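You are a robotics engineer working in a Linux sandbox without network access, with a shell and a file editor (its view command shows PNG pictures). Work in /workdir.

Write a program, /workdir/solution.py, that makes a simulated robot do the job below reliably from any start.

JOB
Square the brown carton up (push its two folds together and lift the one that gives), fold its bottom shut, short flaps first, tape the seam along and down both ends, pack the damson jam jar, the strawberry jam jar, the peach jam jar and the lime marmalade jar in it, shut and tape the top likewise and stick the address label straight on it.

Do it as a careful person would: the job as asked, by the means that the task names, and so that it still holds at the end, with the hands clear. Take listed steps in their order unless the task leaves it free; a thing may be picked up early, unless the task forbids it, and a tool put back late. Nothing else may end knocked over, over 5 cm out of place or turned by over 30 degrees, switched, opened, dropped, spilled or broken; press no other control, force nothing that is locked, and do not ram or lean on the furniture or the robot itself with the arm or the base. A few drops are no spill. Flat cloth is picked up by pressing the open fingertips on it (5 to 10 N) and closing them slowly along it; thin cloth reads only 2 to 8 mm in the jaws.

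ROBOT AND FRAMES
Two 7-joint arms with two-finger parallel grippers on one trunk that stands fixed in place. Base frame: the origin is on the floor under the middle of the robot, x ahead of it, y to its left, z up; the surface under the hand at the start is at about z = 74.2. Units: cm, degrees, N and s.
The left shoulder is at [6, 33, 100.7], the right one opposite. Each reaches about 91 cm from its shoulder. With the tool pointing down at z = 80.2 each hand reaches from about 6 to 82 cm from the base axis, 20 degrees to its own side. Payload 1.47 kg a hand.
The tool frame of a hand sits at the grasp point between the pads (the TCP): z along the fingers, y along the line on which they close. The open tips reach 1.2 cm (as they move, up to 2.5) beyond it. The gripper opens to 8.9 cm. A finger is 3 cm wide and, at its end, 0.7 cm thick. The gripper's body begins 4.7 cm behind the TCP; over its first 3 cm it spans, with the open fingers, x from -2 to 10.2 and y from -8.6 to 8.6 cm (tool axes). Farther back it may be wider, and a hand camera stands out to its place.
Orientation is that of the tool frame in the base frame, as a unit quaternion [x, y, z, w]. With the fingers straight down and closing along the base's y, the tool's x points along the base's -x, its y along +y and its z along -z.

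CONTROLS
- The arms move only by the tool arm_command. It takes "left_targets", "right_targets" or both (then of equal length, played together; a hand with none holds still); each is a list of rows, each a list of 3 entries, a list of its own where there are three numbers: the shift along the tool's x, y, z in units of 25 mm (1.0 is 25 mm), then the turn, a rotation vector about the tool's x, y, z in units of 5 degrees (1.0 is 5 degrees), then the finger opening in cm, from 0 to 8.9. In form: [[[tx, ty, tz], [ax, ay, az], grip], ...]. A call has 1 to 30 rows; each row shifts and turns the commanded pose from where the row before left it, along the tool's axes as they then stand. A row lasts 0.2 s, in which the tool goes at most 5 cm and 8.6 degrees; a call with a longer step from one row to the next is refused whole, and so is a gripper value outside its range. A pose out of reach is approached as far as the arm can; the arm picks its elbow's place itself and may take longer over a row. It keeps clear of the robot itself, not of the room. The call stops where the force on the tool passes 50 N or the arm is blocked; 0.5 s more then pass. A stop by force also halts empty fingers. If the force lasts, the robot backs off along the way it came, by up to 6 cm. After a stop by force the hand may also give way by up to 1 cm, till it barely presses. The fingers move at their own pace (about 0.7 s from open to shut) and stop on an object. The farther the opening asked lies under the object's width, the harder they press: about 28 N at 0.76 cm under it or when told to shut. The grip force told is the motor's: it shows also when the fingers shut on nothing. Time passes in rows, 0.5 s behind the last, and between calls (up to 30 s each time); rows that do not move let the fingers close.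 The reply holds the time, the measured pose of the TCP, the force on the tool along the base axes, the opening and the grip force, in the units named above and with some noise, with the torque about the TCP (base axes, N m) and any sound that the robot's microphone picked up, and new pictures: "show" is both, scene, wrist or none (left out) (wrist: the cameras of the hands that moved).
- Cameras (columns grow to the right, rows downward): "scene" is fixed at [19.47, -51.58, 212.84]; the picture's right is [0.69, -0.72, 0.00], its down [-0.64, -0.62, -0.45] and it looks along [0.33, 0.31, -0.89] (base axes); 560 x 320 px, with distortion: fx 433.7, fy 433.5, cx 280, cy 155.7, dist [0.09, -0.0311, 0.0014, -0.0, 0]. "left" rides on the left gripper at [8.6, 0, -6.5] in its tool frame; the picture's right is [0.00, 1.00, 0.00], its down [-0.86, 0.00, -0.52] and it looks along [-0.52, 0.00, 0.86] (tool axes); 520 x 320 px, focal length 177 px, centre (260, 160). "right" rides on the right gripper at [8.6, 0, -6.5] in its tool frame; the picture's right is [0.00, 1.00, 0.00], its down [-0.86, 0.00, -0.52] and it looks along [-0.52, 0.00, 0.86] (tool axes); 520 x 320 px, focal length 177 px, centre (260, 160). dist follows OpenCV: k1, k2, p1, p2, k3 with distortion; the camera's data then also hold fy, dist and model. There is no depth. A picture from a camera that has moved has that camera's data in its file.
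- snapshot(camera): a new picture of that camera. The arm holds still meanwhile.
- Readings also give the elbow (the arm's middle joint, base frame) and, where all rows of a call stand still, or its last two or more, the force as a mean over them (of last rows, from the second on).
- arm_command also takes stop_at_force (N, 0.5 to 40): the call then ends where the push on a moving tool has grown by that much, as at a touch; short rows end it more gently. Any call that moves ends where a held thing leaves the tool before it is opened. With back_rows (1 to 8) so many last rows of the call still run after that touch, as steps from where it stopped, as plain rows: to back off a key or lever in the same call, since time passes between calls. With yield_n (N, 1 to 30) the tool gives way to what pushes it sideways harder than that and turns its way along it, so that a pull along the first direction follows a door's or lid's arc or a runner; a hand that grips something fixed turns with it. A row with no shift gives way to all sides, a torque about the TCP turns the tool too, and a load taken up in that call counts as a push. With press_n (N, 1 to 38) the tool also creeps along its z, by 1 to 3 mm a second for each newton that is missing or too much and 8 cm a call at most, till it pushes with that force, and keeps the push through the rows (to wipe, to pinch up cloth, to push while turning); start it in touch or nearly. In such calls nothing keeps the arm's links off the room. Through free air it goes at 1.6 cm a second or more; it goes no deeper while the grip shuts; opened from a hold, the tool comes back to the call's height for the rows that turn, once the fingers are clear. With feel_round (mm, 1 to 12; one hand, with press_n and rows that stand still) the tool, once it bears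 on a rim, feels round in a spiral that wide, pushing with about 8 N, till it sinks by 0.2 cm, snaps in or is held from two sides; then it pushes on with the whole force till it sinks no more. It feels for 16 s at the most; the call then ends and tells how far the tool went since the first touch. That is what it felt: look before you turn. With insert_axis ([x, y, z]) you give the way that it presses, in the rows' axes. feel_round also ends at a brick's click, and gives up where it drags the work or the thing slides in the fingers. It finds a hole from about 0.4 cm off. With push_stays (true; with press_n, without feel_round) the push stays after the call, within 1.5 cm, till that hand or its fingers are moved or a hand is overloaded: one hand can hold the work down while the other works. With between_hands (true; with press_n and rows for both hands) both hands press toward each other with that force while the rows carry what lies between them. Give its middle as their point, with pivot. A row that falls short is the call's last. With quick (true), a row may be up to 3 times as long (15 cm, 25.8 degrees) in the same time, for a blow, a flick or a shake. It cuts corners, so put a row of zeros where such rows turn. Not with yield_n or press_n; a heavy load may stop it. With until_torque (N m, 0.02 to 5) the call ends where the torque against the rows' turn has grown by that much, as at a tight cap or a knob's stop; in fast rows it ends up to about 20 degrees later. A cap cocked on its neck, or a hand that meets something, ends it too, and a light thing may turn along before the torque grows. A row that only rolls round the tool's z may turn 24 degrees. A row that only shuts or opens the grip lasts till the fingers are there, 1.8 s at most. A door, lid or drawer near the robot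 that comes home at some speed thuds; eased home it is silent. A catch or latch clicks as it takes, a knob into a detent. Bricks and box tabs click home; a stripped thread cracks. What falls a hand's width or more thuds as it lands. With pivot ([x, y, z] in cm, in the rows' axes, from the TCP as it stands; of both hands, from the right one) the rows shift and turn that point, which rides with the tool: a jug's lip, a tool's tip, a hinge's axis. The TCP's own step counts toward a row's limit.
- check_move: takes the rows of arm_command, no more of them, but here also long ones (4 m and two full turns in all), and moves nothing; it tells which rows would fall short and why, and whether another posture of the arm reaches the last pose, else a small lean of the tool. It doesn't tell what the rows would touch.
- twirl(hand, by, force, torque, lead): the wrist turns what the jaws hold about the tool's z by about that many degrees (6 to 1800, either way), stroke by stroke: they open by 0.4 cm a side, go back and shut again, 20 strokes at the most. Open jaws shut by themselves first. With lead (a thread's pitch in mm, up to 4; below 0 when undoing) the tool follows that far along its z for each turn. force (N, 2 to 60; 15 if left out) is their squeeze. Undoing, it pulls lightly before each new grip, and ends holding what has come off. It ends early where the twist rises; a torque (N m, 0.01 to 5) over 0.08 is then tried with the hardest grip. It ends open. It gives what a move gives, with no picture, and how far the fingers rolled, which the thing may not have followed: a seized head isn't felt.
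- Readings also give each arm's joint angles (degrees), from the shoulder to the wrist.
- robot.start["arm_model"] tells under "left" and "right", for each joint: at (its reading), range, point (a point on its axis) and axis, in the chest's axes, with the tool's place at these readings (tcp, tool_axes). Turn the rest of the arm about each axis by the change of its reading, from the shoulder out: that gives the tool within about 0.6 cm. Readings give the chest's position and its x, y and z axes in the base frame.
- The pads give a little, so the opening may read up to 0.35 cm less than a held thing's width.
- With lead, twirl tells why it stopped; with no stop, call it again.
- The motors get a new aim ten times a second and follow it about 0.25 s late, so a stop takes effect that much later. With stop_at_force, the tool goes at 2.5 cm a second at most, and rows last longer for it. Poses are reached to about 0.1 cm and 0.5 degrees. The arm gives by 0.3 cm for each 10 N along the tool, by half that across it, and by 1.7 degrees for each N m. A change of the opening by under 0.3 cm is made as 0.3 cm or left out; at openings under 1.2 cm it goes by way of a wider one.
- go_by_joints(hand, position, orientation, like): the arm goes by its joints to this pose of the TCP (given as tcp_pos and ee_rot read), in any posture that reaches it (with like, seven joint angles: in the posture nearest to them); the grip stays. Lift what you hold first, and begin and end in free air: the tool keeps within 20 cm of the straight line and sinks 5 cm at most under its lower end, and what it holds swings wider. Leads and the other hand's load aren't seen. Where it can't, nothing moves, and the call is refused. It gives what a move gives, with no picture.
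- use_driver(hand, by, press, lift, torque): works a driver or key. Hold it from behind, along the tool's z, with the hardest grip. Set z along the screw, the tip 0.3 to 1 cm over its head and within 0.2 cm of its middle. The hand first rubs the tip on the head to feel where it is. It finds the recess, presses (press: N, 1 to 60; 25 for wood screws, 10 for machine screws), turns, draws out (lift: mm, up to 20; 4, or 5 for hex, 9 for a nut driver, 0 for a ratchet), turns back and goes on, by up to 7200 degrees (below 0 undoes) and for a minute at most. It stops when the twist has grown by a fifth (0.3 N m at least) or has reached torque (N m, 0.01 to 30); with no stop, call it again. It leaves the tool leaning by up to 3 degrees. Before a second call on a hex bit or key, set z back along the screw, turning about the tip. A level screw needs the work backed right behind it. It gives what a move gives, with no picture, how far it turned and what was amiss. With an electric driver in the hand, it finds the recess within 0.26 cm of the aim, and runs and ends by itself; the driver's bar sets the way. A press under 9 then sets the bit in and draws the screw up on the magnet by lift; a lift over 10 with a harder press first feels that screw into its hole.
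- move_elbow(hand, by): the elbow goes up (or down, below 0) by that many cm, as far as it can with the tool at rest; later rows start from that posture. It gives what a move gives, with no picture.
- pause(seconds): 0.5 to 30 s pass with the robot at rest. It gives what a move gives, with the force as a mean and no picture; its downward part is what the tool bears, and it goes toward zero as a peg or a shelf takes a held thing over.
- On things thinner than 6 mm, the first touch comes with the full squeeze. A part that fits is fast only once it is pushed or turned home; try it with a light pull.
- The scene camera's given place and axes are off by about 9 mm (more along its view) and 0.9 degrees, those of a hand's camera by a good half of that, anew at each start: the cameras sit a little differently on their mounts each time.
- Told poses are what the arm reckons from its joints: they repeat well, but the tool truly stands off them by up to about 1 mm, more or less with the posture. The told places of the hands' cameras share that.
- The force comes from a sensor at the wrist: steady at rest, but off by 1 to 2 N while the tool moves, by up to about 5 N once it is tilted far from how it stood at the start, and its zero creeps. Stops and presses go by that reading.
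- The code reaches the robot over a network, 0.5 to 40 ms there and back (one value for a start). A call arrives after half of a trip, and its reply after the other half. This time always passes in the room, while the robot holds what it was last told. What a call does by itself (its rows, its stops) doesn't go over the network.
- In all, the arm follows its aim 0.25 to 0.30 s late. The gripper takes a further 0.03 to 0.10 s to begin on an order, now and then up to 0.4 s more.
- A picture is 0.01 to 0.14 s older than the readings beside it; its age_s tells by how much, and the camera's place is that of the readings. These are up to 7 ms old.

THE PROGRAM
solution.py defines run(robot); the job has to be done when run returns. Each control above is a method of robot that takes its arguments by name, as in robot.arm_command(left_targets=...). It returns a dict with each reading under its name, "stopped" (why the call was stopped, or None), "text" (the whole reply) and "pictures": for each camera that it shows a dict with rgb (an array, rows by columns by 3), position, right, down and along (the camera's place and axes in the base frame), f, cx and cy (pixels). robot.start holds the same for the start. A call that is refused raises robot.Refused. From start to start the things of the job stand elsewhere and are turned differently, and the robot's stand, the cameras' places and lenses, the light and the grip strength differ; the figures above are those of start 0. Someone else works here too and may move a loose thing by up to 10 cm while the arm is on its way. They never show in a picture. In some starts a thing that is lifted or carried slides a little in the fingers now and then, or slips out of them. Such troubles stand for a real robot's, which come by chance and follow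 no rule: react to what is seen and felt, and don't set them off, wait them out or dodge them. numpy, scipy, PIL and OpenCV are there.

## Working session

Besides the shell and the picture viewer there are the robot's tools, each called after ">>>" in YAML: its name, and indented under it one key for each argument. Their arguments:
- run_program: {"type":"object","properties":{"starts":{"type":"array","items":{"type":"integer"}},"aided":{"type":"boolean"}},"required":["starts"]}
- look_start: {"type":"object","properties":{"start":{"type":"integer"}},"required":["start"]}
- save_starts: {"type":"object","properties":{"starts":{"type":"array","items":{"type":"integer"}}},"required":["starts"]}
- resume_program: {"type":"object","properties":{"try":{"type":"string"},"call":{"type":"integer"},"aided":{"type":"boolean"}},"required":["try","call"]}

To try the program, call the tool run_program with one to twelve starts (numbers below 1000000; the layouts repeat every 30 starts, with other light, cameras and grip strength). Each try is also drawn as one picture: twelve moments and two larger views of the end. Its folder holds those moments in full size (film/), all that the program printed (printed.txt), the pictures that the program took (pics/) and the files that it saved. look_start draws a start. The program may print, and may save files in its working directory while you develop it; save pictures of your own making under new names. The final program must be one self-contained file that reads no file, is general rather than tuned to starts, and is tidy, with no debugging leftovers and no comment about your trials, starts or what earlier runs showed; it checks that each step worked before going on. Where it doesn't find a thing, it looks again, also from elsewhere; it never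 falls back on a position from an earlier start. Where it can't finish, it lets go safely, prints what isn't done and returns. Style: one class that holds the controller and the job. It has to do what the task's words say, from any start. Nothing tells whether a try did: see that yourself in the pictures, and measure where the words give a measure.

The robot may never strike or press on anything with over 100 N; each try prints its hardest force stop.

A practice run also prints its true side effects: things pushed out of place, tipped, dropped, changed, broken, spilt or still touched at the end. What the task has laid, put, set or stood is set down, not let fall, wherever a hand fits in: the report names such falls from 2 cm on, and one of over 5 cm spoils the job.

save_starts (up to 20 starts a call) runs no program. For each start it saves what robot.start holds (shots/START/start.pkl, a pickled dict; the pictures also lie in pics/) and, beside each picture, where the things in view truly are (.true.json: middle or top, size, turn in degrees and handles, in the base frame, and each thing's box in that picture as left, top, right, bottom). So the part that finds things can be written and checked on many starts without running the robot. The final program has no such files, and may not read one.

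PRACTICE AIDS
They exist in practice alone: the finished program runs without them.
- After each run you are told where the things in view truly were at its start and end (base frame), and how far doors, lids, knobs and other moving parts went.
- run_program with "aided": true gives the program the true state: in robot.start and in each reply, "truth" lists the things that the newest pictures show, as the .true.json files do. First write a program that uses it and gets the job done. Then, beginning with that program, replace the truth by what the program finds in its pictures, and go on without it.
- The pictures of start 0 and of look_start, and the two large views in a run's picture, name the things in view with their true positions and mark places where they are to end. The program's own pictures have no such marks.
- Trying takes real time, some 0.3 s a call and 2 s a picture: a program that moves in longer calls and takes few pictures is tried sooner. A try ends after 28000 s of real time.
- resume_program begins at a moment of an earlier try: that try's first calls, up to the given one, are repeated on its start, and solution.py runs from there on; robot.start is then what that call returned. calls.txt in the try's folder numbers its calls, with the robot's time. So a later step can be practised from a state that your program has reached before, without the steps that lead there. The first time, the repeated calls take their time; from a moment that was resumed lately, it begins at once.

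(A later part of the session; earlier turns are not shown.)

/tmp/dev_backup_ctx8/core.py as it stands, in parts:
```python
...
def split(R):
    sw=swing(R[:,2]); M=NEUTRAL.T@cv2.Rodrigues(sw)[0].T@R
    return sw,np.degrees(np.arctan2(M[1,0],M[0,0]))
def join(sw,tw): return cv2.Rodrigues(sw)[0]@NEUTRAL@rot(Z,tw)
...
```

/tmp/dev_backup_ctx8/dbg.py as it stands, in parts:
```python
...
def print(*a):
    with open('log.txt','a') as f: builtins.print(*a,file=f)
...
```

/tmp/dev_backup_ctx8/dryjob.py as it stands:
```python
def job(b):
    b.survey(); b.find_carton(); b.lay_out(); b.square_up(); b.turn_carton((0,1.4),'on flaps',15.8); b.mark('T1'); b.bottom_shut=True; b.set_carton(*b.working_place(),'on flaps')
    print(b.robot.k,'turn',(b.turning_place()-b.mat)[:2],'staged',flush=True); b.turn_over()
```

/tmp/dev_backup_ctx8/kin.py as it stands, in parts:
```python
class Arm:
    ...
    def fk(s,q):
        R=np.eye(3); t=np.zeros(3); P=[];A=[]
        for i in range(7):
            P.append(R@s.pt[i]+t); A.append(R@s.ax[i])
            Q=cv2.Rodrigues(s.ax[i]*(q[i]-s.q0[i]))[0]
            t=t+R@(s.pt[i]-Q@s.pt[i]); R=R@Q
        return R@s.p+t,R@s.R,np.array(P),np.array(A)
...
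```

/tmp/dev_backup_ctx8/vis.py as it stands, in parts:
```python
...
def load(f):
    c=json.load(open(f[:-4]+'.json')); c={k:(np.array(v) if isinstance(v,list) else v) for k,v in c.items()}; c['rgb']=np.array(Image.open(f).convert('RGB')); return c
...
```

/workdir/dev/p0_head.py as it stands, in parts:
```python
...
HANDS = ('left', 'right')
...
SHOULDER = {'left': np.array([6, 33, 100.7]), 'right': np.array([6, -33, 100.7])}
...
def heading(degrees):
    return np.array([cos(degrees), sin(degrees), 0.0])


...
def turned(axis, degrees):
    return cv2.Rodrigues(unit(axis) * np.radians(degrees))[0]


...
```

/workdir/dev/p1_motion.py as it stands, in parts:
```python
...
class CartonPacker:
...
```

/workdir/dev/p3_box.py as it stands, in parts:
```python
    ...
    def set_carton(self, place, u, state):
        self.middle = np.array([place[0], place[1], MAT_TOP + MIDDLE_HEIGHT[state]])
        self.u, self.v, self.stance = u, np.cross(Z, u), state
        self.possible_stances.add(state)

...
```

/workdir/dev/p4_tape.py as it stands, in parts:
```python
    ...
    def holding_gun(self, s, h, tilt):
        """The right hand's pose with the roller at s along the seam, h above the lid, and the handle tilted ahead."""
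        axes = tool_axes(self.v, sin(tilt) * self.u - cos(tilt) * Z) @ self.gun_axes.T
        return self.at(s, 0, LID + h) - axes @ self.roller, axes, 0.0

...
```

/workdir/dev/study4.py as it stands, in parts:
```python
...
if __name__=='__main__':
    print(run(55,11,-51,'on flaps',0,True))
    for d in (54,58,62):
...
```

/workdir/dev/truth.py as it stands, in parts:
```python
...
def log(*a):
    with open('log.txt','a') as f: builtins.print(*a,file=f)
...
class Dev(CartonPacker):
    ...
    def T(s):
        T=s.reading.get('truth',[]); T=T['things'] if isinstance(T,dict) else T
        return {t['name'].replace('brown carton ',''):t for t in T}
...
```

```bash
cd /workdir && cat > dev/ikfit.py <<'P'
import glob,sys,pickle
exec(''.join(open(f).read() for f in sorted(glob.glob('/workdir/dev/p[0-9]_*.py')))); exec(open('/workdir/dev/kin.py').read())
np.set_printoptions(precision=1,suppress=True,linewidth=200)
st=pickle.load(open('/workdir/shots/2/start.pkl','rb'))
ARM={h:Arm(st['arm_model'][h],np.array(st['chest position']),np.array(st['chest axes'])) for h in HANDS}
def calls(run):
    f=open('/workdir/runs/'+run+'/calls.pkl','rb'); out=[]
    while True:
        try: out.append(pickle.load(f))
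        except EOFError: return out
def jac(A,q):
    p,R,P,X_=A.fk(q); return np.vstack([np.cross(X_,p-P).T/30,X_.T])
def follow(A,q,p1,R1,n,W=np.ones(7)):
    p0,R0=A.fk(q)[:2]; rv=cv2.Rodrigues(R1@R0.T)[0].ravel()
    for f in np.linspace(0,1,n+1)[1:]:
        p,R=p0+(p1-p0)*f,cv2.Rodrigues(rv*f)[0]@R0
        for it in range(3):
            pp,RR,P,X_=A.fk(q); e=np.r_[(p-pp)/30,cv2.Rodrigues(R@RR.T)[0].ravel()]; J=np.vstack([np.cross(X_,pp-P).T/30,X_.T])*W
            q=q+W*(J.T@np.linalg.solve(J@J.T+1e-6*np.eye(6),e))
    return q
if __name__=='__main__':
    run,a,b=sys.argv[1],int(sys.argv[2]),int(sys.argv[3]); h='right'; A=ARM[h]
    for c in calls(run):
        if a<=c['n']<=b and c['name']=='arm_command' and h+'_targets' in c['kw']:
            q0=np.radians(c['before'][h][0]); q1=np.radians(c['after'][h+'_joint angles']); p1,R1=A.fk(q1)[:2]
            q=follow(A,q0,p1,R1,10); n=np.linalg.svd(jac(A,q1))[2][-1]; n*=np.sign(n[2])
            print(c['n'],len(c['kw'][h+'_targets']),np.degrees(q1).round(),'move %.1f'%np.degrees(np.linalg.norm(q1-q0)),'null err %.1f'%np.degrees((q1-q)@n),(n*10).round(),'sv %.3f'%np.linalg.svd(jac(A,q1))[1][-1])
P
python3 dev/ikfit.py 065_start75 112 174; python3 dev/ikfit.py 066_start62 143 165
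```

```text
116 6 [-14.  18.  -2.  80.  45.  62. 102.] move 50.6 null err -0.3 [-6. -0.  7.  0. -3. -1.  1.] sv 0.305
118 8 [-13.  17.  -0.  97.  54.  51.  89.] move 25.5 null err -0.1 [-6. -0.  7.  0. -2. -1.  1.] sv 0.360
119 4 [-13.  15.  -0. 100.  54.  50.  89.] move 3.6 null err -0.1 [-6. -0.  7.  0. -2. -1.  1.] sv 0.364
120 3 [-12.  13.   0. 102.  54.  48.  88.] move 4.1 null err -0.0 [-6. -0.  7.  0. -2. -1.  1.] sv 0.363
121 2 [-12.  12.   0. 103.  54.  47.  87.] move 1.0 null err -0.0 [-7. -0.  7.  0. -2. -1.  1.] sv 0.362
122 5 [-12.  12.   0. 102.  53.  48.  89.] move 3.1 null err 0.0 [-7. -0.  7.  0. -2. -1.  1.] sv 0.364
123 5 [-12.  11.  -0. 100.  52.  50.  91.] move 3.2 null err -0.0 [-7. -0.  7.  0. -2. -1.  1.] sv 0.365
124 5 [-12.  10.  -0.  99.  50.  51.  93.] move 3.1 null err -0.0 [-7. -0.  7.  0. -1. -1.  1.] sv 0.364
125 4 [-12.  11.  -1.  96.  50.  54.  95.] move 4.3 null err -0.1 [-7. -0.  7.  0. -2. -1.  1.] sv 0.360
126 4 [-11.   8.  -0.  99.  50.  51.  94.] move 5.4 null err 0.1 [-7. -0.  7.  0. -1. -1.  1.] sv 0.364
127 4 [-10.   5.   0. 103.  50.  47.  92.] move 6.4 null err -0.0 [-7. -0.  7.  0. -1. -0.  0.] sv 0.363
128 4 [-10.   2.   1. 107.  50.  43.  91.] move 7.0 null err 0.1 [-7. -0.  7.  0. -0. -0.  0.] sv 0.352
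129 4 [ -9.  -1.   2. 111.  50.  40.  89.] move 6.3 null err -0.1 [-7. -0.  7. -0.  0.  0. -0.] sv 0.337
130 4 [ -8.  -4.   3. 115.  50.  36.  88.] move 6.5 null err -0.1 [-7. -0.  7. -0.  1.  0. -0.] sv 0.317
131 3 [ -7.  -5.   3. 116.  51.  35.  87.] move 2.2 null err -0.0 [-7. -0.  7. -0.  1.  0. -0.] sv 0.311
132 4 [ -7.  -7.   4. 119.  51.  34.  88.] move 3.2 null err -0.1 [-7. -0.  7. -0.  1.  1. -1.] sv 0.308
133 5 [ -6. -10.   5. 122.  51.  33.  89.] move 4.2 null err 0.1 [-7. -0.  7. -0.  2.  1. -1.] sv 0.303
134 5 [ -6. -12.   6. 124.  50.  32.  90.] move 4.6 null err -0.0 [-7. -0.  6. -0.  2.  1. -1.] sv 0.298
135 5 [ -5. -15.   7. 127.  50.  31.  92.] move 4.4 null err -0.0 [-7. -0.  6. -0.  2.  1. -2.] sv 0.296
145 11 [ -3. -23.  12. 136.  51.  22.  92.] move 16.1 null err 0.1 [-6. -0.  6. -1.  4.  2. -3.] sv 0.249
146 9 [ -1. -28.  18. 143.  52.  14.  93.] move 13.0 null err 0.0 [-6. -1.  5. -1.  5.  2. -4.] sv 0.212
147 9 [  1. -32.  24. 149.  53.   6.  95.] move 12.9 null err 0.1 [-4. -1.  4. -1.  6.  2. -5.] sv 0.180
148 9 [  1. -36.  33. 154.  54.  -1.  98.] move 13.6 null err 0.0 [-2. -0.  3. -1.  7.  1. -6.] sv 0.163
149 7 [ -2. -39.  42. 157.  54.  -5. 103.] move 12.0 null err -0.2 [-1. -0.  2. -1.  7.  1. -6.] sv 0.166
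150 6 [ -4. -42.  51. 159.  56.  -7. 106.] move 10.9 null err 0.1 [-1.  0.  2. -1.  7.  0. -6.] sv 0.171
152 4 [ -6. -46.  51. 159.  56.  -2. 108.] move 6.8 null err -0.0 [-2. -1.  2. -1.  7.  1. -6.] sv 0.188
153 3 [ -6. -47.  54. 159.  56.  -3. 110.] move 3.5 null err 0.1 [-1. -1.  2. -1.  7.  1. -6.] sv 0.187
154 3 [ -7. -48.  56. 160.  57.  -3. 111.] move 3.0 null err 0.0 [-1. -1.  2. -1.  7.  1. -6.] sv 0.185
155 3 [ -7. -48.  59. 160.  57.  -5. 112.] move 3.1 null err 0.1 [-1. -0.  2. -1.  7.  1. -6.] sv 0.181
156 3 [ -8. -48.  62. 161.  58.  -6. 113.] move 3.2 null err 0.0 [-1. -0.  2. -1.  7.  1. -6.] sv 0.178
157 3 [ -8. -48.  64. 161.  58.  -8. 113.] move 3.3 null err 0.0 [-1.  0.  1. -1.  7.  0. -6.] sv 0.174
159 3 [ -8. -46.  64. 162.  58. -10. 113.] move 2.9 null err 0.0 [-0.  1.  1. -1.  7. -0. -6.] sv 0.170
160 5 [ -8. -41.  65. 162.  57. -15. 114.] move 7.6 null err -0.0 [ 0.  2.  1. -1.  7. -1. -7.] sv 0.165
161 5 [ -9. -36.  68. 164.  56. -21. 115.] move 8.2 null err 0.0 [ 1.  3.  0. -1.  6. -2. -7.] sv 0.168
162 5 [ -9. -27.  70. 163.  60. -31. 111.] move 15.4 null err -11.4 [-3. -5.  2.  1. -4.  4.  6.] sv 0.161
163 4 [ -9. -15.  71. 162.  62. -42. 106.] move 17.1 null err -13.2 [-5. -5.  4.  1. -2.  4.  4.] sv 0.133
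164 5 [  2. -23.  54. 163.  56. -29. 110.] move 26.1 null err -0.2 [-5. -3.  3.  1. -5.  3.  5.] sv 0.140
165 2 [  2. -23.  54. 164.  56. -29. 110.] move 0.8 null err 0.1 [-5. -3.  3.  1. -5.  3.  5.] sv 0.140
166 4 [  7. -26.  44. 163.  52. -22. 112.] move 13.6 null err -0.1 [-4. -2.  2.  1. -6.  2.  6.] sv 0.130
167 4 [  9. -27.  38. 162.  50. -18. 112.] move 8.0 null err 0.2 [-3. -1.  1.  1. -7.  1.  6.] sv 0.127
168 3 [ 13. -28.  31. 162.  48. -14. 112.] move 9.6 null err 1.1 [-2. -1.  0.  1. -7.  1.  6.] sv 0.127
169 3 [ 16. -29.  25. 161.  47. -10. 112.] move 7.5 null err -0.3 [ 1.  1.  1. -1.  7. -0. -6.] sv 0.130
170 8 [  1. -34.  56. 163.  56. -15. 117.] move 36.1 null err 2.6 [ 1.  2.  0. -1.  7. -1. -7.] sv 0.149
173 5 [-12. -55.  37. 144.  42.  27. 115.] move 57.7 null err -1.4 [-4. -2.  2. -1.  7.  3. -5.] sv 0.371
144 11 [ -6. -23.  18. 135.  48.  24.  96.] move 15.2 null err -0.0 [-6. -1.  5. -1.  4.  2. -3.] sv 0.270
145 9 [ -4. -30.  24. 143.  49.  17.  97.] move 13.4 null err 0.3 [-5. -1.  5. -1.  5.  2. -4.] sv 0.240
146 9 [ -2. -34.  30. 149.  50.   9.  99.] move 12.9 null err -0.1 [-4. -1.  4. -1.  6.  2. -5.] sv 0.215
147 9 [ -3. -39.  39. 154.  50.   3. 104.] move 13.8 null err -0.1 [-3. -1.  3. -1.  7.  2. -5.] sv 0.209
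148 7 [ -4. -43.  47. 157.  51.  -0. 108.] move 10.7 null err 0.1 [-2. -1.  2. -1.  7.  1. -6.] sv 0.208
149 6 [ -5. -47.  54. 159.  52.  -2. 111.] move 9.3 null err 0.0 [-1. -1.  2. -1.  7.  1. -6.] sv 0.210
151 3 [  1. -47.  37. 163.  -5.  -1. 156.] move 4.2 null err 0.2 [-1. -0.  2.  0.  8. -0. -6.] sv 0.295
152 2 [  2. -46.  36. 162.  -4.  -0. 156.] move 1.4 null err 0.1 [-1. -0.  2.  0.  8. -0. -6.] sv 0.296
153 3 [  2. -48.  39. 163.  -4.  -0. 157.] move 2.8 null err 0.1 [-1. -0.  2.  0.  8. -0. -6.] sv 0.301
154 3 [  0. -49.  42. 163.  -4.  -0. 159.] move 4.1 null err 0.2 [-1. -0.  2.  0.  8. -0. -6.] sv 0.305
155 3 [ -1. -50.  45. 164.  -4.  -2. 160.] move 4.5 null err 0.2 [-0. -0.  2.  0.  8. -0. -6.] sv 0.304
156 3 [ -2. -52.  48. 165.  -3.  -3. 162.] move 4.0 null err 0.2 [-0. -0.  2.  0.  8. -0. -6.] sv 0.305
157 3 [ -4. -53.  51. 166.  -3.  -4. 163.] move 4.2 null err 0.2 [-0. -0.  2.  0.  8. -0. -6.] sv 0.303
159 3 [ -4. -52.  50. 166.  -3.  -5. 163.] move 1.7 null err 0.0 [ 0. -0.  2.  0.  8. -0. -6.] sv 0.295
160 5 [ -7. -51.  54. 167.  -2.  -8. 164.] move 5.9 null err 0.3 [ 0.  0.  2.  0.  8.  0. -6.] sv 0.281
161 5 [-10. -50.  58. 168.  -2. -11. 166.] move 5.8 null err 0.3 [ 1.  1.  2.  0.  8.  0. -6.] sv 0.270
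162 5 [-13. -50.  62. 169.  -1. -14. 168.] move 6.8 null err 0.3 [ 1.  1.  2.  0.  8.  0. -6.] sv 0.262
163 4 [-13. -50.  62. 169.  -1. -14. 168.] move 0.1 null err -0.0 [ 1.  1.  2.  0.  8.  0. -6.] sv 0.262
```

```bash
cd /workdir && cat > dev/ikscan.py <<'P'
exec(open('/workdir/dev/ikfit.py').read().split("if __name__")[0])
import os
def segd(a,b,c,d):
    s=np.linspace(0,1,25)[:,None]; P=a+(b-a)*s; Q=c+(d-c)*s; D=np.linalg.norm(P[:,None]-Q[None],axis=2); i,j=np.unravel_index(D.argmin(),D.shape); return D.min(),P[i]
h='right'; A=ARM[h]
for run in sorted(os.listdir('/workdir/runs')):
    if run[:3] not in('063','065','066'): continue
    for c in calls(run):
        if c['name']=='arm_command' and h+'_targets' in c['kw'] and len(c['kw'][h+'_targets'])<=11 and c['after'][h+'_joint angles'][3]>155:
            q0=np.radians(c['before'][h][0]); q1=np.radians(c['after'][h+'_joint angles']); p1,R1,P,_=A.fk(q1)
            if np.linalg.norm(p1-A.fk(q0)[0])>4: continue
            q=follow(A,q0,p1,R1,6); n=np.linalg.svd(jac(A,q1))[2][-1]; e=np.degrees((q1-q)@n)
            if abs(e)>2.5 or 'out of reach' in c['after']['text']:
                Pq=A.fk(q)[2]
                print(run,c['n'],np.degrees(q).round(),'->',np.degrees(q1).round(),'e',P[3].round(),'w',P[4].round(),'w6',P[6].round(),'| wanted e',Pq[3].round(),'w',Pq[4].round(),'OUT' if 'out of reach' in c['after']['text'] else '')
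P
python3 dev/ikscan.py | sed -E 's/ +/ /g; s/\. /,/g; s/\.\]/]/g' | cut -c1-220
```

```text
063_start66 144 [ 10,-45,36,159,-22,4,172] -> [ 9,-46,38,159,-15,4,167] e [-12,-33,124] w [ 17,-16,115] w6 [ 25,-7,115] | wanted e [-12,-33,124] w [ 17,-16,115] 
063_start66 146 [ 6,-49,44,160,-15,2,170] -> [ 6,-49,45,161,-10,2,166] e [-14,-31,123] w [ 16,-15,113] w6 [ 24,-6,113] | wanted e [-14,-31,123] w [ 16,-15,114] 
063_start66 147 [ 4,-51,48,161,-10,2,167] -> [ 4,-51,49,161,-6,2,165] e [-15,-31,122] w [ 15,-15,112] w6 [ 24,-6,112] | wanted e [-15,-31,122] w [ 15,-15,112] 
063_start66 148 [ 3,-52,51,162,-6,1,166] -> [ 3,-52,53,162,-1,1,162] e [-15,-30,121] w [ 14,-14,111] w6 [ 23,-5,112] | wanted e [-15,-30,122] w [ 15,-14,112] 
063_start72 157 [ -0,-44,41,158,-10,3,162] -> [ -2,-45,44,158,-0,3,155] e [-12,-29,124] w [ 19,-16,114] w6 [ 29,-9,114] | wanted e [-12,-29,124] w [ 20,-17,114] 
065_start61 144 [ 1,-45,37,160,-20,-1,171] -> [ 0,-45,40,161,-9,-2,162] e [-12,-30,124] w [ 19,-18,113] w6 [ 29,-10,114] | wanted e [-12,-30,124] w [ 20,-18,114] 
065_start61 153 [-15,-50,64,167,-5,-14,172] -> [-14,-48,67,167,8,-15,162] e [-13,-23,122] w [ 17,-16,105] w6 [ 27,-8,106] | wanted e [-13,-23,121] w [ 18,-17,106] 
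065_start66 143 [ 9,-46,38,159,-22,2,174] -> [ 8,-46,40,160,-15,2,169] e [-13,-32,124] w [ 17,-16,114] w6 [ 25,-7,114] | wanted e [-12,-33,124] w [ 17,-16,115] 
065_start66 145 [ 6,-49,45,161,-15,1,171] -> [ 5,-50,47,161,-9,1,167] e [-14,-31,122] w [ 15,-15,113] w6 [ 24,-6,113] | wanted e [-14,-31,123] w [ 16,-15,113] 
065_start66 146 [ 4,-51,50,162,-9,0,168] -> [ 4,-51,50,162,-7,0,167] e [-15,-30,122] w [ 15,-14,112] w6 [ 23,-6,112] | wanted e [-15,-30,122] w [ 15,-15,112] 
065_start66 147 [ 3,-52,53,163,-7,-1,168] -> [ 2,-53,54,163,-2,-1,165] e [-16,-30,121] w [ 14,-14,111] w6 [ 23,-5,111] | wanted e [-15,-30,121] w [ 14,-14,111] 
065_start66 153 [ -8,-52,67,167,-8,-13,178] -> [ -8,-52,67,167,-6,-13,176] e [-15,-25,120] w [ 15,-15,106] w6 [ 23,-6,105] | wanted e [-15,-25,120] w [ 16,-15,106] 
065_start72 155 [ -0,-46,41,158,-10,4,163] -> [ -1,-46,43,158,-6,4,160] e [-12,-29,124] w [ 19,-16,114] w6 [ 29,-9,114] | wanted e [-12,-29,124] w [ 19,-16,114] 
065_start72 156 [ -2,-47,45,159,-6,3,161] -> [ -3,-48,47,159,2,3,155] e [-13,-28,123] w [ 18,-15,113] w6 [ 28,-9,114] | wanted e [-13,-29,123] w [ 18,-16,114] 
065_start72 162 [ -8,-49,55,163,-5,-3,167] -> [ -8,-50,58,163,5,-3,159] e [-14,-26,122] w [ 17,-15,109] w6 [ 27,-8,110] | wanted e [-14,-26,122] w [ 18,-16,110] 
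065_start73 160 [-23,-44,64,161,-1,-15,162] -> [-22,-42,67,161,14,-15,150] e [ -9,-22,124] w [ 21,-15,106] w6 [ 31,-9,108] | wanted e [ -9,-21,123] w [ 22,-17,107] 
065_start75 162 [-11,-31,71,165,54,-27,118] -> [ -9,-27,70,163,60,-31,111] e [ -5,-26,128] w [ 17,-13,103] w6 [ 29,-12,106] | wanted e [ -7,-25,127] w [ 17,-14,103] 
065_start75 163 [-14,-22,75,164,58,-36,113] -> [ -9,-15,71,162,62,-42,106] e [ 1,-27,129] w [ 17,-13,102] w6 [ 29,-12,104] | wanted e [ -2,-26,128] w [ 17,-13,102] 
066_start62 163 [-13,-50,62,169,-1,-14,167] -> [-13,-50,62,169,-1,-14,168] e [-13,-24,121] w [ 18,-18,106] w6 [ 27,-10,106] | wanted e [-13,-24,121] w [ 18,-18,106] OUT
066_start63 163 [ -7,-46,48,156,0,4,159] -> [ -7,-46,50,156,5,4,155] e [-12,-27,123] w [ 19,-15,114] w6 [ 30,-9,114] | wanted e [-12,-27,124] w [ 20,-15,114] 
066_start63 167 [-11,-52,59,159,5,1,160] -> [-12,-52,61,159,13,1,154] e [-14,-24,121] w [ 17,-13,110] w6 [ 28,-7,112] | wanted e [-14,-25,121] w [ 18,-14,111] 
066_start63 170 [-13,-50,62,160,4,-3,163] -> [-14,-50,64,160,11,-3,158] e [-13,-23,121] w [ 18,-14,109] w6 [ 28,-7,110] | wanted e [-13,-24,121] w [ 18,-14,109] 
066_start64 167 [ 5,-45,38,160,-14,1,165] -> [ 4,-46,39,160,-11,1,163] e [-12,-31,124] w [ 18,-17,114] w6 [ 27,-8,114] | wanted e [-12,-31,124] w [ 18,-17,114] 
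066_start64 168 [ 3,-47,42,161,-11,0,164] -> [ 3,-47,44,161,-5,0,160] e [-13,-30,123] w [ 17,-16,113] w6 [ 27,-8,114] | wanted e [-13,-31,124] w [ 18,-16,113] 
066_start64 169 [ 2,-49,46,161,-5,-0,161] -> [ 2,-49,47,162,-1,-0,158] e [-14,-30,123] w [ 17,-16,112] w6 [ 26,-8,113] | wanted e [-14,-30,123] w [ 17,-16,112] 
066_start64 177 [-13,-50,64,166,-13,-15,178] -> [-13,-50,64,166,-11,-15,176] e [-13,-24,121] w [ 18,-16,106] w6 [ 26,-7,105] | wanted e [-13,-24,121] w [ 18,-16,106] 
066_start65 186 [-10,-46,66,169,21,-18,150] -> [ -4,-27,71,162,67,-30,106] e [ -5,-27,128] w [ 15,-12,103] w6 [ 27,-11,106] | wanted e [-12,-25,123] w [ 17,-17,104] 
066_start67 153 [ 4,-46,33,162,-20,-1,168] -> [ 4,-46,36,162,-10,-1,160] e [-12,-31,124] w [ 19,-19,114] w6 [ 28,-11,114] | wanted e [-12,-32,124] w [ 19,-19,114] 
066_start67 162 [-11,-49,59,169,-7,-15,170] -> [-10,-48,62,169,7,-15,160] e [-13,-25,122] w [ 17,-17,106] w6 [ 27,-10,107] | wanted e [-13,-25,122] w [ 18,-18,107] 
066_start67 163 [-11,-47,64,169,7,-16,160] -> [-11,-47,64,169,7,-16,160] e [-13,-24,122] w [ 17,-17,105] w6 [ 27,-10,106] | wanted e [-13,-24,122] w [ 17,-17,105] OUT
066_start68 149 [ 2,-46,37,159,-20,4,171] -> [ 1,-46,38,160,-16,3,168] e [-12,-30,124] w [ 19,-18,115] w6 [ 29,-10,114] | wanted e [-12,-30,124] w [ 19,-18,115] 
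066_start68 150 [ 0,-48,40,160,-17,3,170] -> [ -0,-48,42,160,-12,3,166] e [-13,-29,123] w [ 18,-17,114] w6 [ 28,-9,114] | wanted e [-13,-30,123] w [ 19,-17,114] 
066_start68 151 [ -2,-49,44,161,-12,2,168] -> [ -2,-50,46,161,-8,2,165] e [-14,-29,122] w [ 18,-17,113] w6 [ 28,-9,113] | wanted e [-14,-29,123] w [ 18,-17,113] 
066_start68 152 [ -3,-51,48,162,-8,1,166] -> [ -4,-52,50,162,-1,1,161] e [-15,-28,122] w [ 17,-16,112] w6 [ 27,-9,112] | wanted e [-14,-28,122] w [ 17,-16,112] 
066_start68 156 [ -7,-51,53,164,-12,-4,173] -> [ -7,-51,54,164,-6,-4,168] e [-14,-26,122] w [ 17,-16,110] w6 [ 27,-9,110] | wanted e [-14,-26,122] w [ 18,-17,110] 
066_start72 153 [ -3,-46,45,159,-5,2,160] -> [ -3,-47,46,159,-0,2,157] e [-13,-28,123] w [ 19,-16,113] w6 [ 29,-9,114] | wanted e [-12,-28,124] w [ 19,-16,114] 
066_start72 156 [ -6,-51,54,161,-0,0,160] -> [ -6,-51,56,161,7,0,155] e [-14,-26,121] w [ 17,-14,111] w6 [ 27,-8,112] | wanted e [-14,-27,122] w [ 17,-15,111] 
066_start72 159 [ -8,-49,54,162,-10,-3,170] -> [ -9,-49,57,162,1,-4,162] e [-13,-26,122] w [ 18,-15,110] w6 [ 28,-8,110] | wanted e [-13,-26,122] w [ 18,-16,110] 
066_start88 168 [-20,-43,50,156,-4,0,160] -> [-20,-44,52,156,3,0,154] e [ -9,-23,124] w [ 23,-17,113] w6 [ 35,-13,114] | wanted e [ -9,-23,124] w [ 24,-18,113] 
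```

```bash
cd /workdir && cat > dev/study5.py <<'P'
exec(open('/workdir/dev/ikfit.py').read().split("if __name__")[0])
class Rb: start=st
b=CartonPacker(Rb); A=ARM['right']; SH=SHOULDER['right']
PASS=[(14.6,4,3),(11.6,-6,3),(11.6,0,3),(9.3,1.2,18),(6,1.2,18),(2.5,1.2,18),(0,1.2,24),(-2,1.2,29.6),(-4,1.2,35),(-6,1.2,41),(-8.8,1.2,48),(-11.6,0,54),(-11.6,-3.4,54),(-11.6,-6.8,54),(-11.6,-6.8,38),(-14.6,-6.8,42),(-14.6,4,42),(-11.6,12,42)]
def sag(g): b.gun_axes=turned(Y,-g); b.roller=b.gun_axes@[19.4,3.3,0.1]
def segd(a,b_,c,d):
    s=np.linspace(0,1,15)[:,None]; P=a+(b_-a)*s; Q=c+(d-c)*s; return np.linalg.norm(P[:,None]-Q[None],axis=2).min()
def manifold(pose,q,step=0.12,N=120):
    q,e=A.ik(*pose[:2],q,iters=200)
    if e>0.01: return []
    out=[q]
    for sgn in (1,-1):
        qq=q.copy(); n0=None
        for k in range(N):
            n=np.linalg.svd(jac(A,qq))[2][-1]
            n=n*(sgn*np.sign(n[2]) if n0 is None else np.sign(n@n0)); n0=n
            qq,e=A.ik(*pose[:2],qq+step*n)
            if e>0.003 or (qq<=A.lo+0.02).any() or (qq>=A.hi-0.02).any(): break
            out.append(qq.copy())
    return out
def simulate(q,show=False,PASS=PASS):
    Q=[];P_=[]
    for s,h,t in PASS:
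        pose=b.holding_gun(s,h,t); q=follow(A,q,*pose[:2],4); Q.append(np.degrees(q)); P_.append(A.fk(q)[2])
        if show: print('   ',(s,h,t),Q[-1].round(),P_[-1][3].round(),P_[-1][4].round())
    Q=np.array(Q); P_=np.array(P_)
    lim=np.minimum(Q-np.degrees(A.lo),np.degrees(A.hi)-Q).min(0)
    wrist=np.linalg.norm(P_[:,4]-SH,axis=1).min()
    beam=min(segd(P[3],P[4],SH,np.array([0,0,100.7])) for P in P_)
    beyond=abs(P_[:,3]-[-18,0,100])-[8.5,9,60]; mast=np.linalg.norm(np.maximum(beyond,0),axis=1).min()
    return dict(lim=lim,wrist=wrist,beam=beam,mast=mast,J4=Q[:,3].max(),J4min=Q[:,3].min(),low=P_[:,3,2].min(),end=Q[13])
def fmt(r): return 'lim %d(J%d) J4 %d..%d wrist %.0f beam %.0f mast %.0f elow %.0f end %s'%(np.delete(r['lim'],3).min(),1+[0,1,2,4,5,6][np.delete(r['lim'],3).argmin()],r['J4min'],r['J4'],r['wrist'],r['beam'],r['mast'],r['low'],str(r['end'].round().astype(int).tolist()).replace(' ',''))
def place(d,rad,rel,state): b.set_carton(SH+d*heading(rad),heading(rad+rel),state)
if __name__=='__main__':
    sag(45); place(55,11,-51,'on flaps')
    for seed in ([-15,19,6,77,38,62,106],[-15,19,6,77,-142,-62,-74]):
        M=manifold(b.holding_gun(*PASS[0]),np.radians(seed)); M.sort(key=lambda q:q[2])
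        for q in M[::3]: print(str(np.degrees(q).round().astype(int).tolist()).replace(' ',''),fmt(simulate(q)))
        print()
P
python3 dev/study5.py
```

```text
[15,93,-142,81,171,131,121] lim -63(J2) J4 80..163 wrist 22 beam 12 mast 26 elow 71 end [44,182,-200,164,132,103,131]
[21,87,-134,80,156,129,113] lim -63(J2) J4 79..163 wrist 22 beam 12 mast 24 elow 71 end [67,181,-177,164,132,103,132]
[26,80,-126,79,142,124,106] lim -63(J2) J4 78..163 wrist 22 beam 11 mast 20 elow 71 end [89,182,-155,164,132,104,132]
[31,72,-117,78,128,118,101] lim -64(J2) J4 77..163 wrist 22 beam 7 mast 13 elow 71 end [114,182,-130,164,133,105,133]
[35,64,-108,76,115,110,96] lim -45(J2) J4 76..162 wrist 23 beam 3 mast 7 elow 73 end [158,163,-88,162,123,91,123]
[37,54,-98,76,103,102,94] lim -15(J2) J4 75..159 wrist 24 beam 1 mast 1 elow 81 end [157,133,-92,160,114,66,111]
[37,45,-86,76,91,93,93] lim 4(J2) J4 75..158 wrist 25 beam 1 mast 0 elow 89 end [157,113,-92,158,110,48,104]
[35,37,-74,76,80,85,94] lim 17(J1) J4 75..156 wrist 26 beam 1 mast 2 elow 99 end [157,95,-93,156,108,31,97]
[30,30,-60,76,70,78,95] lim -14(J7) J4 76..167 wrist 21 beam 11 mast 11 elow 119 end [-21,-55,66,167,-22,-17,190]
[21,24,-45,77,61,72,97] lim 2(J7) J4 76..167 wrist 20 beam 10 mast 12 elow 120 end [-19,-52,71,168,0,-17,173]
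[11,21,-30,77,54,68,100] lim 14(J7) J4 77..167 wrist 20 beam 9 mast 13 elow 121 end [-18,-49,75,167,15,-17,160]
[0,19,-14,78,48,65,102] lim 27(J7) J4 77..166 wrist 21 beam 9 mast 13 elow 121 end [-18,-47,78,166,30,-18,147]
[-12,19,1,78,42,62,104] lim 41(J7) J4 78..164 wrist 22 beam 9 mast 13 elow 120 end [-18,-43,82,164,46,-19,134]
[-24,19,16,79,36,60,107] lim 55(J7) J4 78..161 wrist 23 beam 9 mast 14 elow 119 end [-19,-37,85,162,60,-23,120]
[-35,21,32,80,30,58,110] lim 54(J2) J4 79..158 wrist 25 beam 10 mast 13 elow 116 end [-19,-28,87,159,68,-30,108]
[-46,24,46,80,21,56,114] lim 42(J2) J4 80..154 wrist 27 beam 4 mast 8 elow 109 end [-23,-73,88,154,110,12,86]
[-54,29,60,81,11,54,120] lim -100(J7) J4 80..160 wrist 24 beam 12 mast 6 elow 114 end [-211,67,242,160,-64,-26,230]
[-60,36,72,81,-1,53,127] lim -68(J3) J4 80..165 wrist 21 beam 12 mast 10 elow 118 end [-203,58,244,166,-37,-18,202]
[-63,44,82,80,-15,54,134] lim -77(J7) J4 80..155 wrist 27 beam 20 mast 23 elow 121 end [-166,29,210,155,-108,21,253]
[-63,52,91,80,-30,58,142] lim -69(J7) J4 79..156 wrist 26 beam 20 mast 32 elow 117 end [-128,25,176,157,-108,36,245]
[-62,61,99,78,-43,63,148] lim -65(J7) J4 78..157 wrist 25 beam 20 mast 38 elow 113 end [-103,29,154,158,-109,47,241]
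[-59,70,109,77,-57,70,153] lim -60(J7) J4 77..159 wrist 25 beam 20 mast 44 elow 108 end [-82,38,136,159,-112,59,236]
[-55,79,119,76,-69,78,157] lim -54(J7) J4 76..160 wrist 24 beam 20 mast 50 elow 103 end [-67,52,124,161,-116,75,229]
[-50,87,129,76,-81,86,158] lim -46(J7) J4 75..162 wrist 23 beam 19 mast 55 elow 98 end [-57,68,117,162,-123,90,222]
[-43,93,141,76,-93,95,159] lim -38(J7) J4 75..163 wrist 22 beam 19 mast 56 elow 95 end [-50,83,112,164,-131,103,213]
[-36,98,153,76,-105,103,158] lim -28(J7) J4 75..165 wrist 22 beam 18 mast 55 elow 92 end [-45,98,109,165,-142,113,204]
[-28,101,164,77,-116,111,155] lim -18(J7) J4 76..166 wrist 21 beam 17 mast 53 elow 87 end [-42,111,105,167,-154,120,193]
```

```bash
cd /workdir && cat > /tmp/s6.py <<'P'
exec(open('/workdir/dev/study5.py').read().split("if __name__=='__main__':\n    sag")[0])
def at_j3(pose,j3):
    q=A.ik(*pose[:2],np.radians([-15,19,6,77,38,62,106]),iters=200)[0]
    for k in range(100):
        d=np.radians(j3)-q[2]
        if abs(d)<0.005: break
        n=np.linalg.svd(jac(A,q))[2][-1]; q=A.ik(*pose[:2],q+n*np.clip(d/n[2],-0.1,0.1))[0]
    return q
sag(45)
for d in (54,58,62):
  for rel in (-44,-50,-56,-62):
    place(d,11,rel,'on flaps')
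    for j3 in (0,15,30): print(d,rel,j3,fmt(simulate(at_j3(b.holding_gun(*PASS[0]),j3))))
  print()
P
python3 /tmp/s6.py
```

```text
54 -44 0 lim 55(J7) J4 72..171 wrist 18 beam 9 mast 22 elow 119 end [9,-25,60,172,55,-36,113]
54 -44 15 lim 54(J6) J4 72..170 wrist 19 beam 9 mast 19 elow 119 end [17,-20,53,170,59,-40,106]
54 -44 30 lim 44(J2) J4 73..163 wrist 23 beam 5 mast 13 elow 111 end [-12,-72,81,162,122,15,67]
54 -50 0 lim 43(J7) J4 79..166 wrist 21 beam 8 mast 15 elow 119 end [-13,-43,80,166,49,-20,131]
54 -50 15 lim 55(J2) J4 80..163 wrist 22 beam 9 mast 15 elow 118 end [-13,-36,82,164,62,-24,118]
54 -50 30 lim 50(J2) J4 80..158 wrist 25 beam 7 mast 11 elow 114 end [-19,-63,86,154,117,3,74]
54 -56 0 lim 25(J7) J4 87..160 wrist 24 beam 8 mast 10 elow 117 end [-22,-55,84,161,37,-8,150]
54 -56 15 lim 38(J7) J4 87..158 wrist 25 beam 7 mast 10 elow 116 end [-23,-55,88,158,53,-8,136]
54 -56 30 lim 48(J2) J4 87..155 wrist 27 beam 7 mast 9 elow 113 end [-24,-56,90,155,70,-7,121]
54 -62 0 lim 9(J7) J4 93..154 wrist 27 beam 8 mast 7 elow 116 end [-28,-60,85,154,23,1,166]
54 -62 15 lim 21(J7) J4 94..152 wrist 28 beam 7 mast 7 elow 114 end [-29,-63,88,152,39,2,153]
54 -62 30 lim 33(J7) J4 94..150 wrist 29 beam 6 mast 6 elow 112 end [-30,-67,90,150,55,5,141]

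58 -44 0 lim 51(J6) J4 56..166 wrist 21 beam 13 mast 22 elow 122 end [10,-12,50,166,49,-44,106]
58 -44 15 lim 48(J6) J4 57..164 wrist 22 beam 13 mast 20 elow 122 end [25,-9,35,165,52,-47,102]
58 -44 30 lim 41(J5) J4 58..154 wrist 27 beam 9 mast 9 elow 114 end [-23,-64,80,154,133,15,48]
58 -50 0 lim 42(J7) J4 67..161 wrist 23 beam 11 mast 12 elow 123 end [-26,-36,83,162,39,-25,133]
58 -50 15 lim 55(J7) J4 68..159 wrist 25 beam 12 mast 14 elow 122 end [-27,-29,87,159,52,-30,119]
58 -50 30 lim 58(J6) J4 68..156 wrist 26 beam 13 mast 14 elow 121 end [-28,-19,90,157,60,-37,107]
58 -56 0 lim 17(J7) J4 76..156 wrist 26 beam 11 mast 7 elow 120 end [-33,-50,85,156,22,-13,157]
58 -56 15 lim 31(J7) J4 76..154 wrist 27 beam 11 mast 8 elow 120 end [-34,-48,89,155,39,-14,143]
58 -56 30 lim 47(J7) J4 77..151 wrist 28 beam 11 mast 8 elow 119 end [-35,-46,93,152,56,-15,127]
58 -62 0 lim -4(J7) J4 83..149 wrist 30 beam 12 mast 5 elow 118 end [-39,-56,85,149,3,-4,179]
58 -62 15 lim 10(J7) J4 84..148 wrist 30 beam 10 mast 5 elow 117 end [-39,-57,89,148,22,-4,164]
58 -62 30 lim 25(J7) J4 84..146 wrist 31 beam 9 mast 4 elow 116 end [-40,-59,92,147,40,-3,150]

62 -44 0 lim -79(J3) J4 28..164 wrist 22 beam 14 mast 13 elow 115 end [-216,34,254,164,1,-34,153]
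62 -44 15 lim -79(J3) J4 28..164 wrist 22 beam 14 mast 13 elow 115 end [-216,34,254,164,1,-34,153]
62 -44 30 lim -79(J3) J4 28..164 wrist 22 beam 14 mast 13 elow 115 end [-216,34,254,164,1,-34,153]
62 -50 0 lim 35(J7) J4 49..156 wrist 26 beam 14 mast 11 elow 120 end [-40,-34,88,157,26,-27,140]
62 -50 15 lim 50(J7) J4 50..154 wrist 27 beam 15 mast 14 elow 120 end [-42,-27,93,155,40,-30,125]
62 -50 30 lim 56(J7) J4 50..152 wrist 28 beam 16 mast 14 elow 120 end [-46,-19,101,152,51,-36,111]
62 -56 0 lim 0(J7) J4 62..151 wrist 29 beam 14 mast 6 elow 120 end [-45,-50,85,151,-1,-16,175]
62 -56 15 lim 17(J7) J4 62..150 wrist 29 beam 13 mast 7 elow 121 end [-45,-47,90,150,18,-16,158]
62 -56 30 lim 35(J7) J4 63..148 wrist 30 beam 13 mast 7 elow 122 end [-46,-44,95,148,38,-17,139]
62 -62 0 lim -47(J7) J4 72..138 wrist 35 beam 17 mast 6 elow 120 end [-50,-51,81,139,-50,-5,222]
62 -62 15 lim -15(J7) J4 72..142 wrist 33 beam 14 mast 5 elow 118 end [-49,-54,86,143,-13,-6,191]
62 -62 30 lim 5(J7) J4 73..142 wrist 33 beam 13 mast 5 elow 118 end [-49,-54,91,143,12,-6,170]
```

```bash
cd /workdir && python3 - <<'P'
import pickle,glob,json,numpy as np
np.set_printoptions(precision=1,suppress=True,linewidth=200)
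M=pickle.load(open('dev/mats.pkl','rb'))
for k in range(30):
    T={}
    for f in glob.glob(f'shots/{k}/pics/*.true.json'): T.update({t['name']:t for t in json.load(open(f))['things']})
    m=np.array(M[k]); g=[t for n,t in T.items() if 'gun' in n]
    js=[np.array(T[n]['centre'][:2])-m if n in T else None for n in ('damson jam jar','strawberry jam jar','peach jam jar','lime marmalade jar')]
    l=T.get('address label')
    print(k,m,'gun',[(np.array(t['centre'][:2])-m,t.get('yaw')) for t in g][:1],'jars',*js,'label',None if not l else (np.array(l['centre'][:2])-m,l['yaw']))
P
cat dev/dryjob.py
```

```text
0 [ 61.1 -18. ] gun [] jars [-8. 34.] [-14.1  23.7] [-11.6  43.4] [ 2.2 37.9] label (array([ 9.9, 31. ]), -90.0)
1 [ 56.1 -23. ] gun [] jars [-14.1  38. ] [-5.3 44. ] [-12.6  29.2] [ 1.1 27.9] label (array([ 9.9, 31. ]), -90.0)
2 [ 66.1 -23. ] gun [] jars [-9.6 33.7] [-8.5 25. ] [-2.6 44.4] [-1.3 24.8] label (array([ 9.9, 31. ]), -90.0)
3 [ 56.1 -23. ] gun [] jars [-11.2  33.2] [ 0.  28.8] [ 1.2 41.6] [-8.7 44.1] label (array([12.3, 30. ]), -92.0)
4 [ 61.1 -18. ] gun [] jars [-7.4 41.4] [-8.6 31.9] [ 0.  28.5] [ 5.7 42. ] label (array([ 9.9, 31. ]), -90.0)
5 [ 56.1 -28. ] gun [] jars [-7.5 31.6] [-15.  27.] [ 0.  30.2] [-8.4 44.9] label (array([ 9.9, 31. ]), -90.0)
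6 [ 61.1 -13. ] gun [] jars [-11.7  42.7] [-2.2 44.1] [-11.8  23.7] [-2.1 26.5] label (array([ 9.9, 31. ]), -90.0)
7 [ 66.1 -23. ] gun [] jars [-2.1 41.1] [-8.9 29.8] [ 0.9 34. ] [ 1.3 26.1] label (array([ 9.9, 31. ]), -90.0)
8 [ 61.1 -28. ] gun [] jars [-12.8  43.8] [-8.4 31.6] [12.1 41.3] [-2.6 44.5] label (array([ 8.1, 30.4]), -89.0)
9 [ 61.1 -33. ] gun [] jars [-12.6  41.6] [-8.  29.7] [-3.5 44. ] [ 1.3 33.1] label (array([ 9.9, 31. ]), -90.0)
10 [ 66.1 -13. ] gun [] jars [-11.9  33. ] [-2.4 35.5] [-2.4 27.3] [ 5.5 42.2] label (array([ 8.8, 30.6]), -87.0)
11 [ 61.1 -28. ] gun [] jars [-2.5 27.6] [-0.8 45.1] [ 9.9 46. ] [-2.5 36.1] label (array([10.1, 30.6]), -87.0)
12 [ 66.1 -18. ] gun [] jars [-11.7  42.7] [-10.4  24.3] [ 0.  43.8] [-7.9 33.3] label (array([ 7.9, 30.6]), -83.0)
13 [ 71.1 -23. ] gun [] jars [-9.4 36. ] [-11.   24.7] [10.9 42.8] [-2. 29.] label (array([ 8.6, 30.5]), -88.0)
14 [ 56.1 -18. ] gun [] jars [-6.7 37.8] [ 1.9 44.3] [-10.1  29.2] [-1.3 29.4] label (array([ 9.9, 31. ]), -90.0)
15 [ 66.1 -33. ] gun [] jars [-2.5 45.1] [-15.1  38.3] [-14.3  29.8] [-6.1 33.5] label (array([ 7.7, 31.2]), -82.0)
16 [ 66.1 -23. ] gun [] jars [-13.  39.] [-13.5  27.3] [-1.1 41.1] [-2.9 28.2] label (array([ 9.1, 31.2]), -85.0)
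17 [ 61.1 -28. ] gun [] jars [-3.1 31.3] [-12.2  32.5] [-7.4 42. ] [ 7.7 44.2] label (array([ 9.9, 31. ]), -90.0)
18 [ 61.1 -28. ] gun [] jars [-8.4 29.9] [-0.3 21.8] [-8.1 21.7] [-1.3 39. ] label (array([10.1, 31.8]), -86.0)
19 [ 76.1 -18. ] gun [] jars [-11.1  39.2] [-10.7  28.8] [-1.2 42.1] [-1.6 28. ] label (array([ 9.9, 31. ]), -90.0)
20 [ 71.1 -33. ] gun [] jars [-11.8  37.7] [-12.3  28.3] [-4.2 44.2] [-1.3 31. ] label (array([ 9.6, 32.5]), -89.0)
21 [ 66.1 -18. ] gun [] jars [-5.6 42.8] [-13.   30.2] [ 7.2 42.4] [-5.3 25.7] label (array([ 8.8, 29.9]), -92.0)
22 [ 71.1 -23. ] gun [(array([  1.9, -35.3]), 11.0)] jars [-10.8  44.1] [-10.7  31.1] [-0.5 44.1] [-3.  27.4] label (array([ 9.9, 31. ]), -90.0)
23 [ 61.1 -18. ] gun [] jars [-9. 38.] [-0.9 27.1] [-10.7  26.8] [ 2.6 41.5] label (array([ 9.9, 31. ]), -90.0)
24 [ 66.1 -13. ] gun [] jars [-11.7  41.8] [-14.9  23.3] [-1.4 44.6] [-2.1 26.5] label (array([ 9.9, 31. ]), -90.0)
25 [ 66.1 -13. ] gun [] jars [-11.8  25.7] [ 0.7 43.8] [-11.   34.5] [-2.2 28.2] label (array([ 8.9, 32. ]), -90.0)
26 [ 66.1 -18. ] gun [] jars [-12.6  41.1] [ 0.4 35. ] [ 3.3 42. ] [-11.1  24.7] label (array([ 9.9, 31. ]), -90.0)
27 [ 66.1 -13. ] gun [] jars [ 0.7 43.6] [-11.9  37.4] [ 0.2 29.6] [-7.9 29. ] label (array([ 9.9, 31. ]), -90.0)
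28 [ 71.1 -33. ] gun [] jars [-11.5  27.2] [-12.7  44.2] [-2.3 43.1] [-3.3 24.3] label (array([ 8.3, 32.2]), -87.0)
29 [ 56.1 -28. ] gun [] jars [-6.7 34.7] [-14.1  30.2] [ 7.6 45. ] [-5.2 26.2] label (array([ 8.6, 32.3]), -82.0)
def job(b):
    b.do_job()
```

```bash
cd /workdir && python3 - <<'P'
import pickle,glob,numpy as np,os
np.set_printoptions(precision=0,suppress=True,linewidth=200)
for d in sorted(glob.glob('runs/06[356]*')):
    C={}; f=open(d+'/calls.pkl','rb')
    while True:
        try: c=pickle.load(f); C[c['n']]=c
        except EOFError: break
    St={}; f=open(d+'/states.pkl','rb')
    while True:
        try: n,s=pickle.load(f); St[n]=s
        except EOFError: break
    ref=[int(l.split()[1]) for l in open(d+'/log.txt') if 'go_by_joints the robot refused' in l]
    g=St[max(St)]['gun_home']; m=St[max(St)]['mat']
    out=[]
    for n in ref:
        s=St[n-1]; nxt=next((C[k] for k in range(n,n+8) if k in C and C[k]['name']=='go_by_joints'),None)
        out.append('%d@%s'%(n,s['aim']['right'][0]))
    print(d[5:],m[:2],'gun',None if g is None else ((g[0]-m)[:2],round(g[1])),' '.join(out))
P
```

```text
063_start61 [ 56. -23.] gun None 
063_start66 [ 61. -13.] gun (array([  2., -30.]), 5) 216@[ 49. -30.  99.] 438@[ 38.  -2. 113.] 440@[ 45.  -7. 113.] 442@[ 56. -14. 113.] 444@[ 66. -21. 114.] 447@[ 66. -21. 114.] 449@[ 63. -29. 109.] 451@[ 60. -36. 105.] 453@[ 56. -45.  99.]
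063_start72 [ 66. -18.] gun (array([  1., -34.]), 2) 178@[ 43.  -7. 119.] 180@[ 50. -12. 120.] 182@[ 59. -20. 120.] 184@[ 69. -27. 120.] 187@[ 69. -27. 120.] 189@[ 67. -36. 114.] 191@[ 64. -44. 107.] 194@[ 62. -48. 104.] 197@[ 62. -49. 104.] 199@[ 62. -50. 103.]
063_start80 [ 71. -33.] gun (array([ -0., -33.]), 6) 106@[ 64. -69.  99.] 167@[ 49. -12. 119.] 169@[ 54. -17. 119.] 171@[ 63. -26. 120.] 173@[ 72. -35. 120.]
065_start61 [ 56. -23.] gun (array([  2., -30.]), 5) 413@[ 44.  -7. 113.] 414@[ 44.  -7. 113.]
065_start66 [ 61. -13.] gun (array([  2., -30.]), 5) 451@[ 38.  -2. 113.]
065_start72 [ 66. -18.] gun (array([  1., -35.]), 2) 177@[ 42.  -7. 119.] 178@[ 42.  -7. 119.] 180@[ 56. -12. 128.] 185@[ 56. -12. 128.] 186@[ 56. -12. 128.] 187@[ 56. -12. 128.] 192@[ 56. -12. 128.] 193@[ 56. -12. 128.] 194@[ 56. -12. 128.]
065_start73 [ 71. -23.] gun (array([  2., -31.]), 6) 174@[ 47.  -9. 119.] 176@[ 69.  -8. 119.] 177@[ 69.  -8. 119.] 182@[ 69.  -8. 119.] 183@[ 69.  -8. 119.] 462@[ 47.  -8. 113.] 463@[ 47.  -8. 113.]
065_start75 [ 66. -33.] gun (array([  2., -33.]), 6) 113@[ 60. -69.  99.] 176@[ 68. -34. 120.] 434@[ 44. -10. 113.] 435@[ 44. -10. 113.]
065_start79 [ 76. -18.] gun (array([  0., -33.]), 6) 109@[ 69. -54.  99.] 169@[ 76. -26. 120.] 435@[ 70. -53.  99.] 497@[ 52.  -6. 112.] 498@[ 52.  -6. 112.] 502@[ 76. -28. 114.]
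065_start80 [ 71. -33.] gun (array([ -0., -33.]), 6) 107@[ 64. -69.  99.] 169@[ 72. -34. 120.] 422@[ 65. -68.  99.] 485@[ 49. -10. 113.] 486@[ 49. -10. 113.] 490@[ 71. -35. 114.]
065_start88 [ 71. -33.] gun None 
066_start62 [ 66. -23.] gun (array([  1., -31.]), 9) 
066_start63 [ 62. -23.] gun (array([  0., -33.]), 10) 185@[ 44.  -7. 119.] 187@[ 59. -13. 130.]
066_start64 [ 61. -18.] gun (array([  2., -33.]), 6) 226@[ 48. -19. 112.] 228@[ 60. -23. 112.] 230@[ 69. -29. 112.]
066_start65 [ 56. -28.] gun (array([  0., -35.]), 3) 
066_start67 [ 66. -23.] gun (array([  2., -34.]), 7) 
066_start68 [ 61. -28.] gun (array([  2., -31.]), 5) 
066_start72 [ 66. -18.] gun (array([  1., -34.]), 2) 174@[ 43.  -7. 119.] 176@[ 59. -13. 130.]
066_start88 [ 71. -33.] gun (array([  1., -34.]), 2) 125@[ 65. -69.  99.] 189@[ 49. -14. 119.] 191@[ 63. -24. 130.] 194@[ 72. -38. 121.]
```

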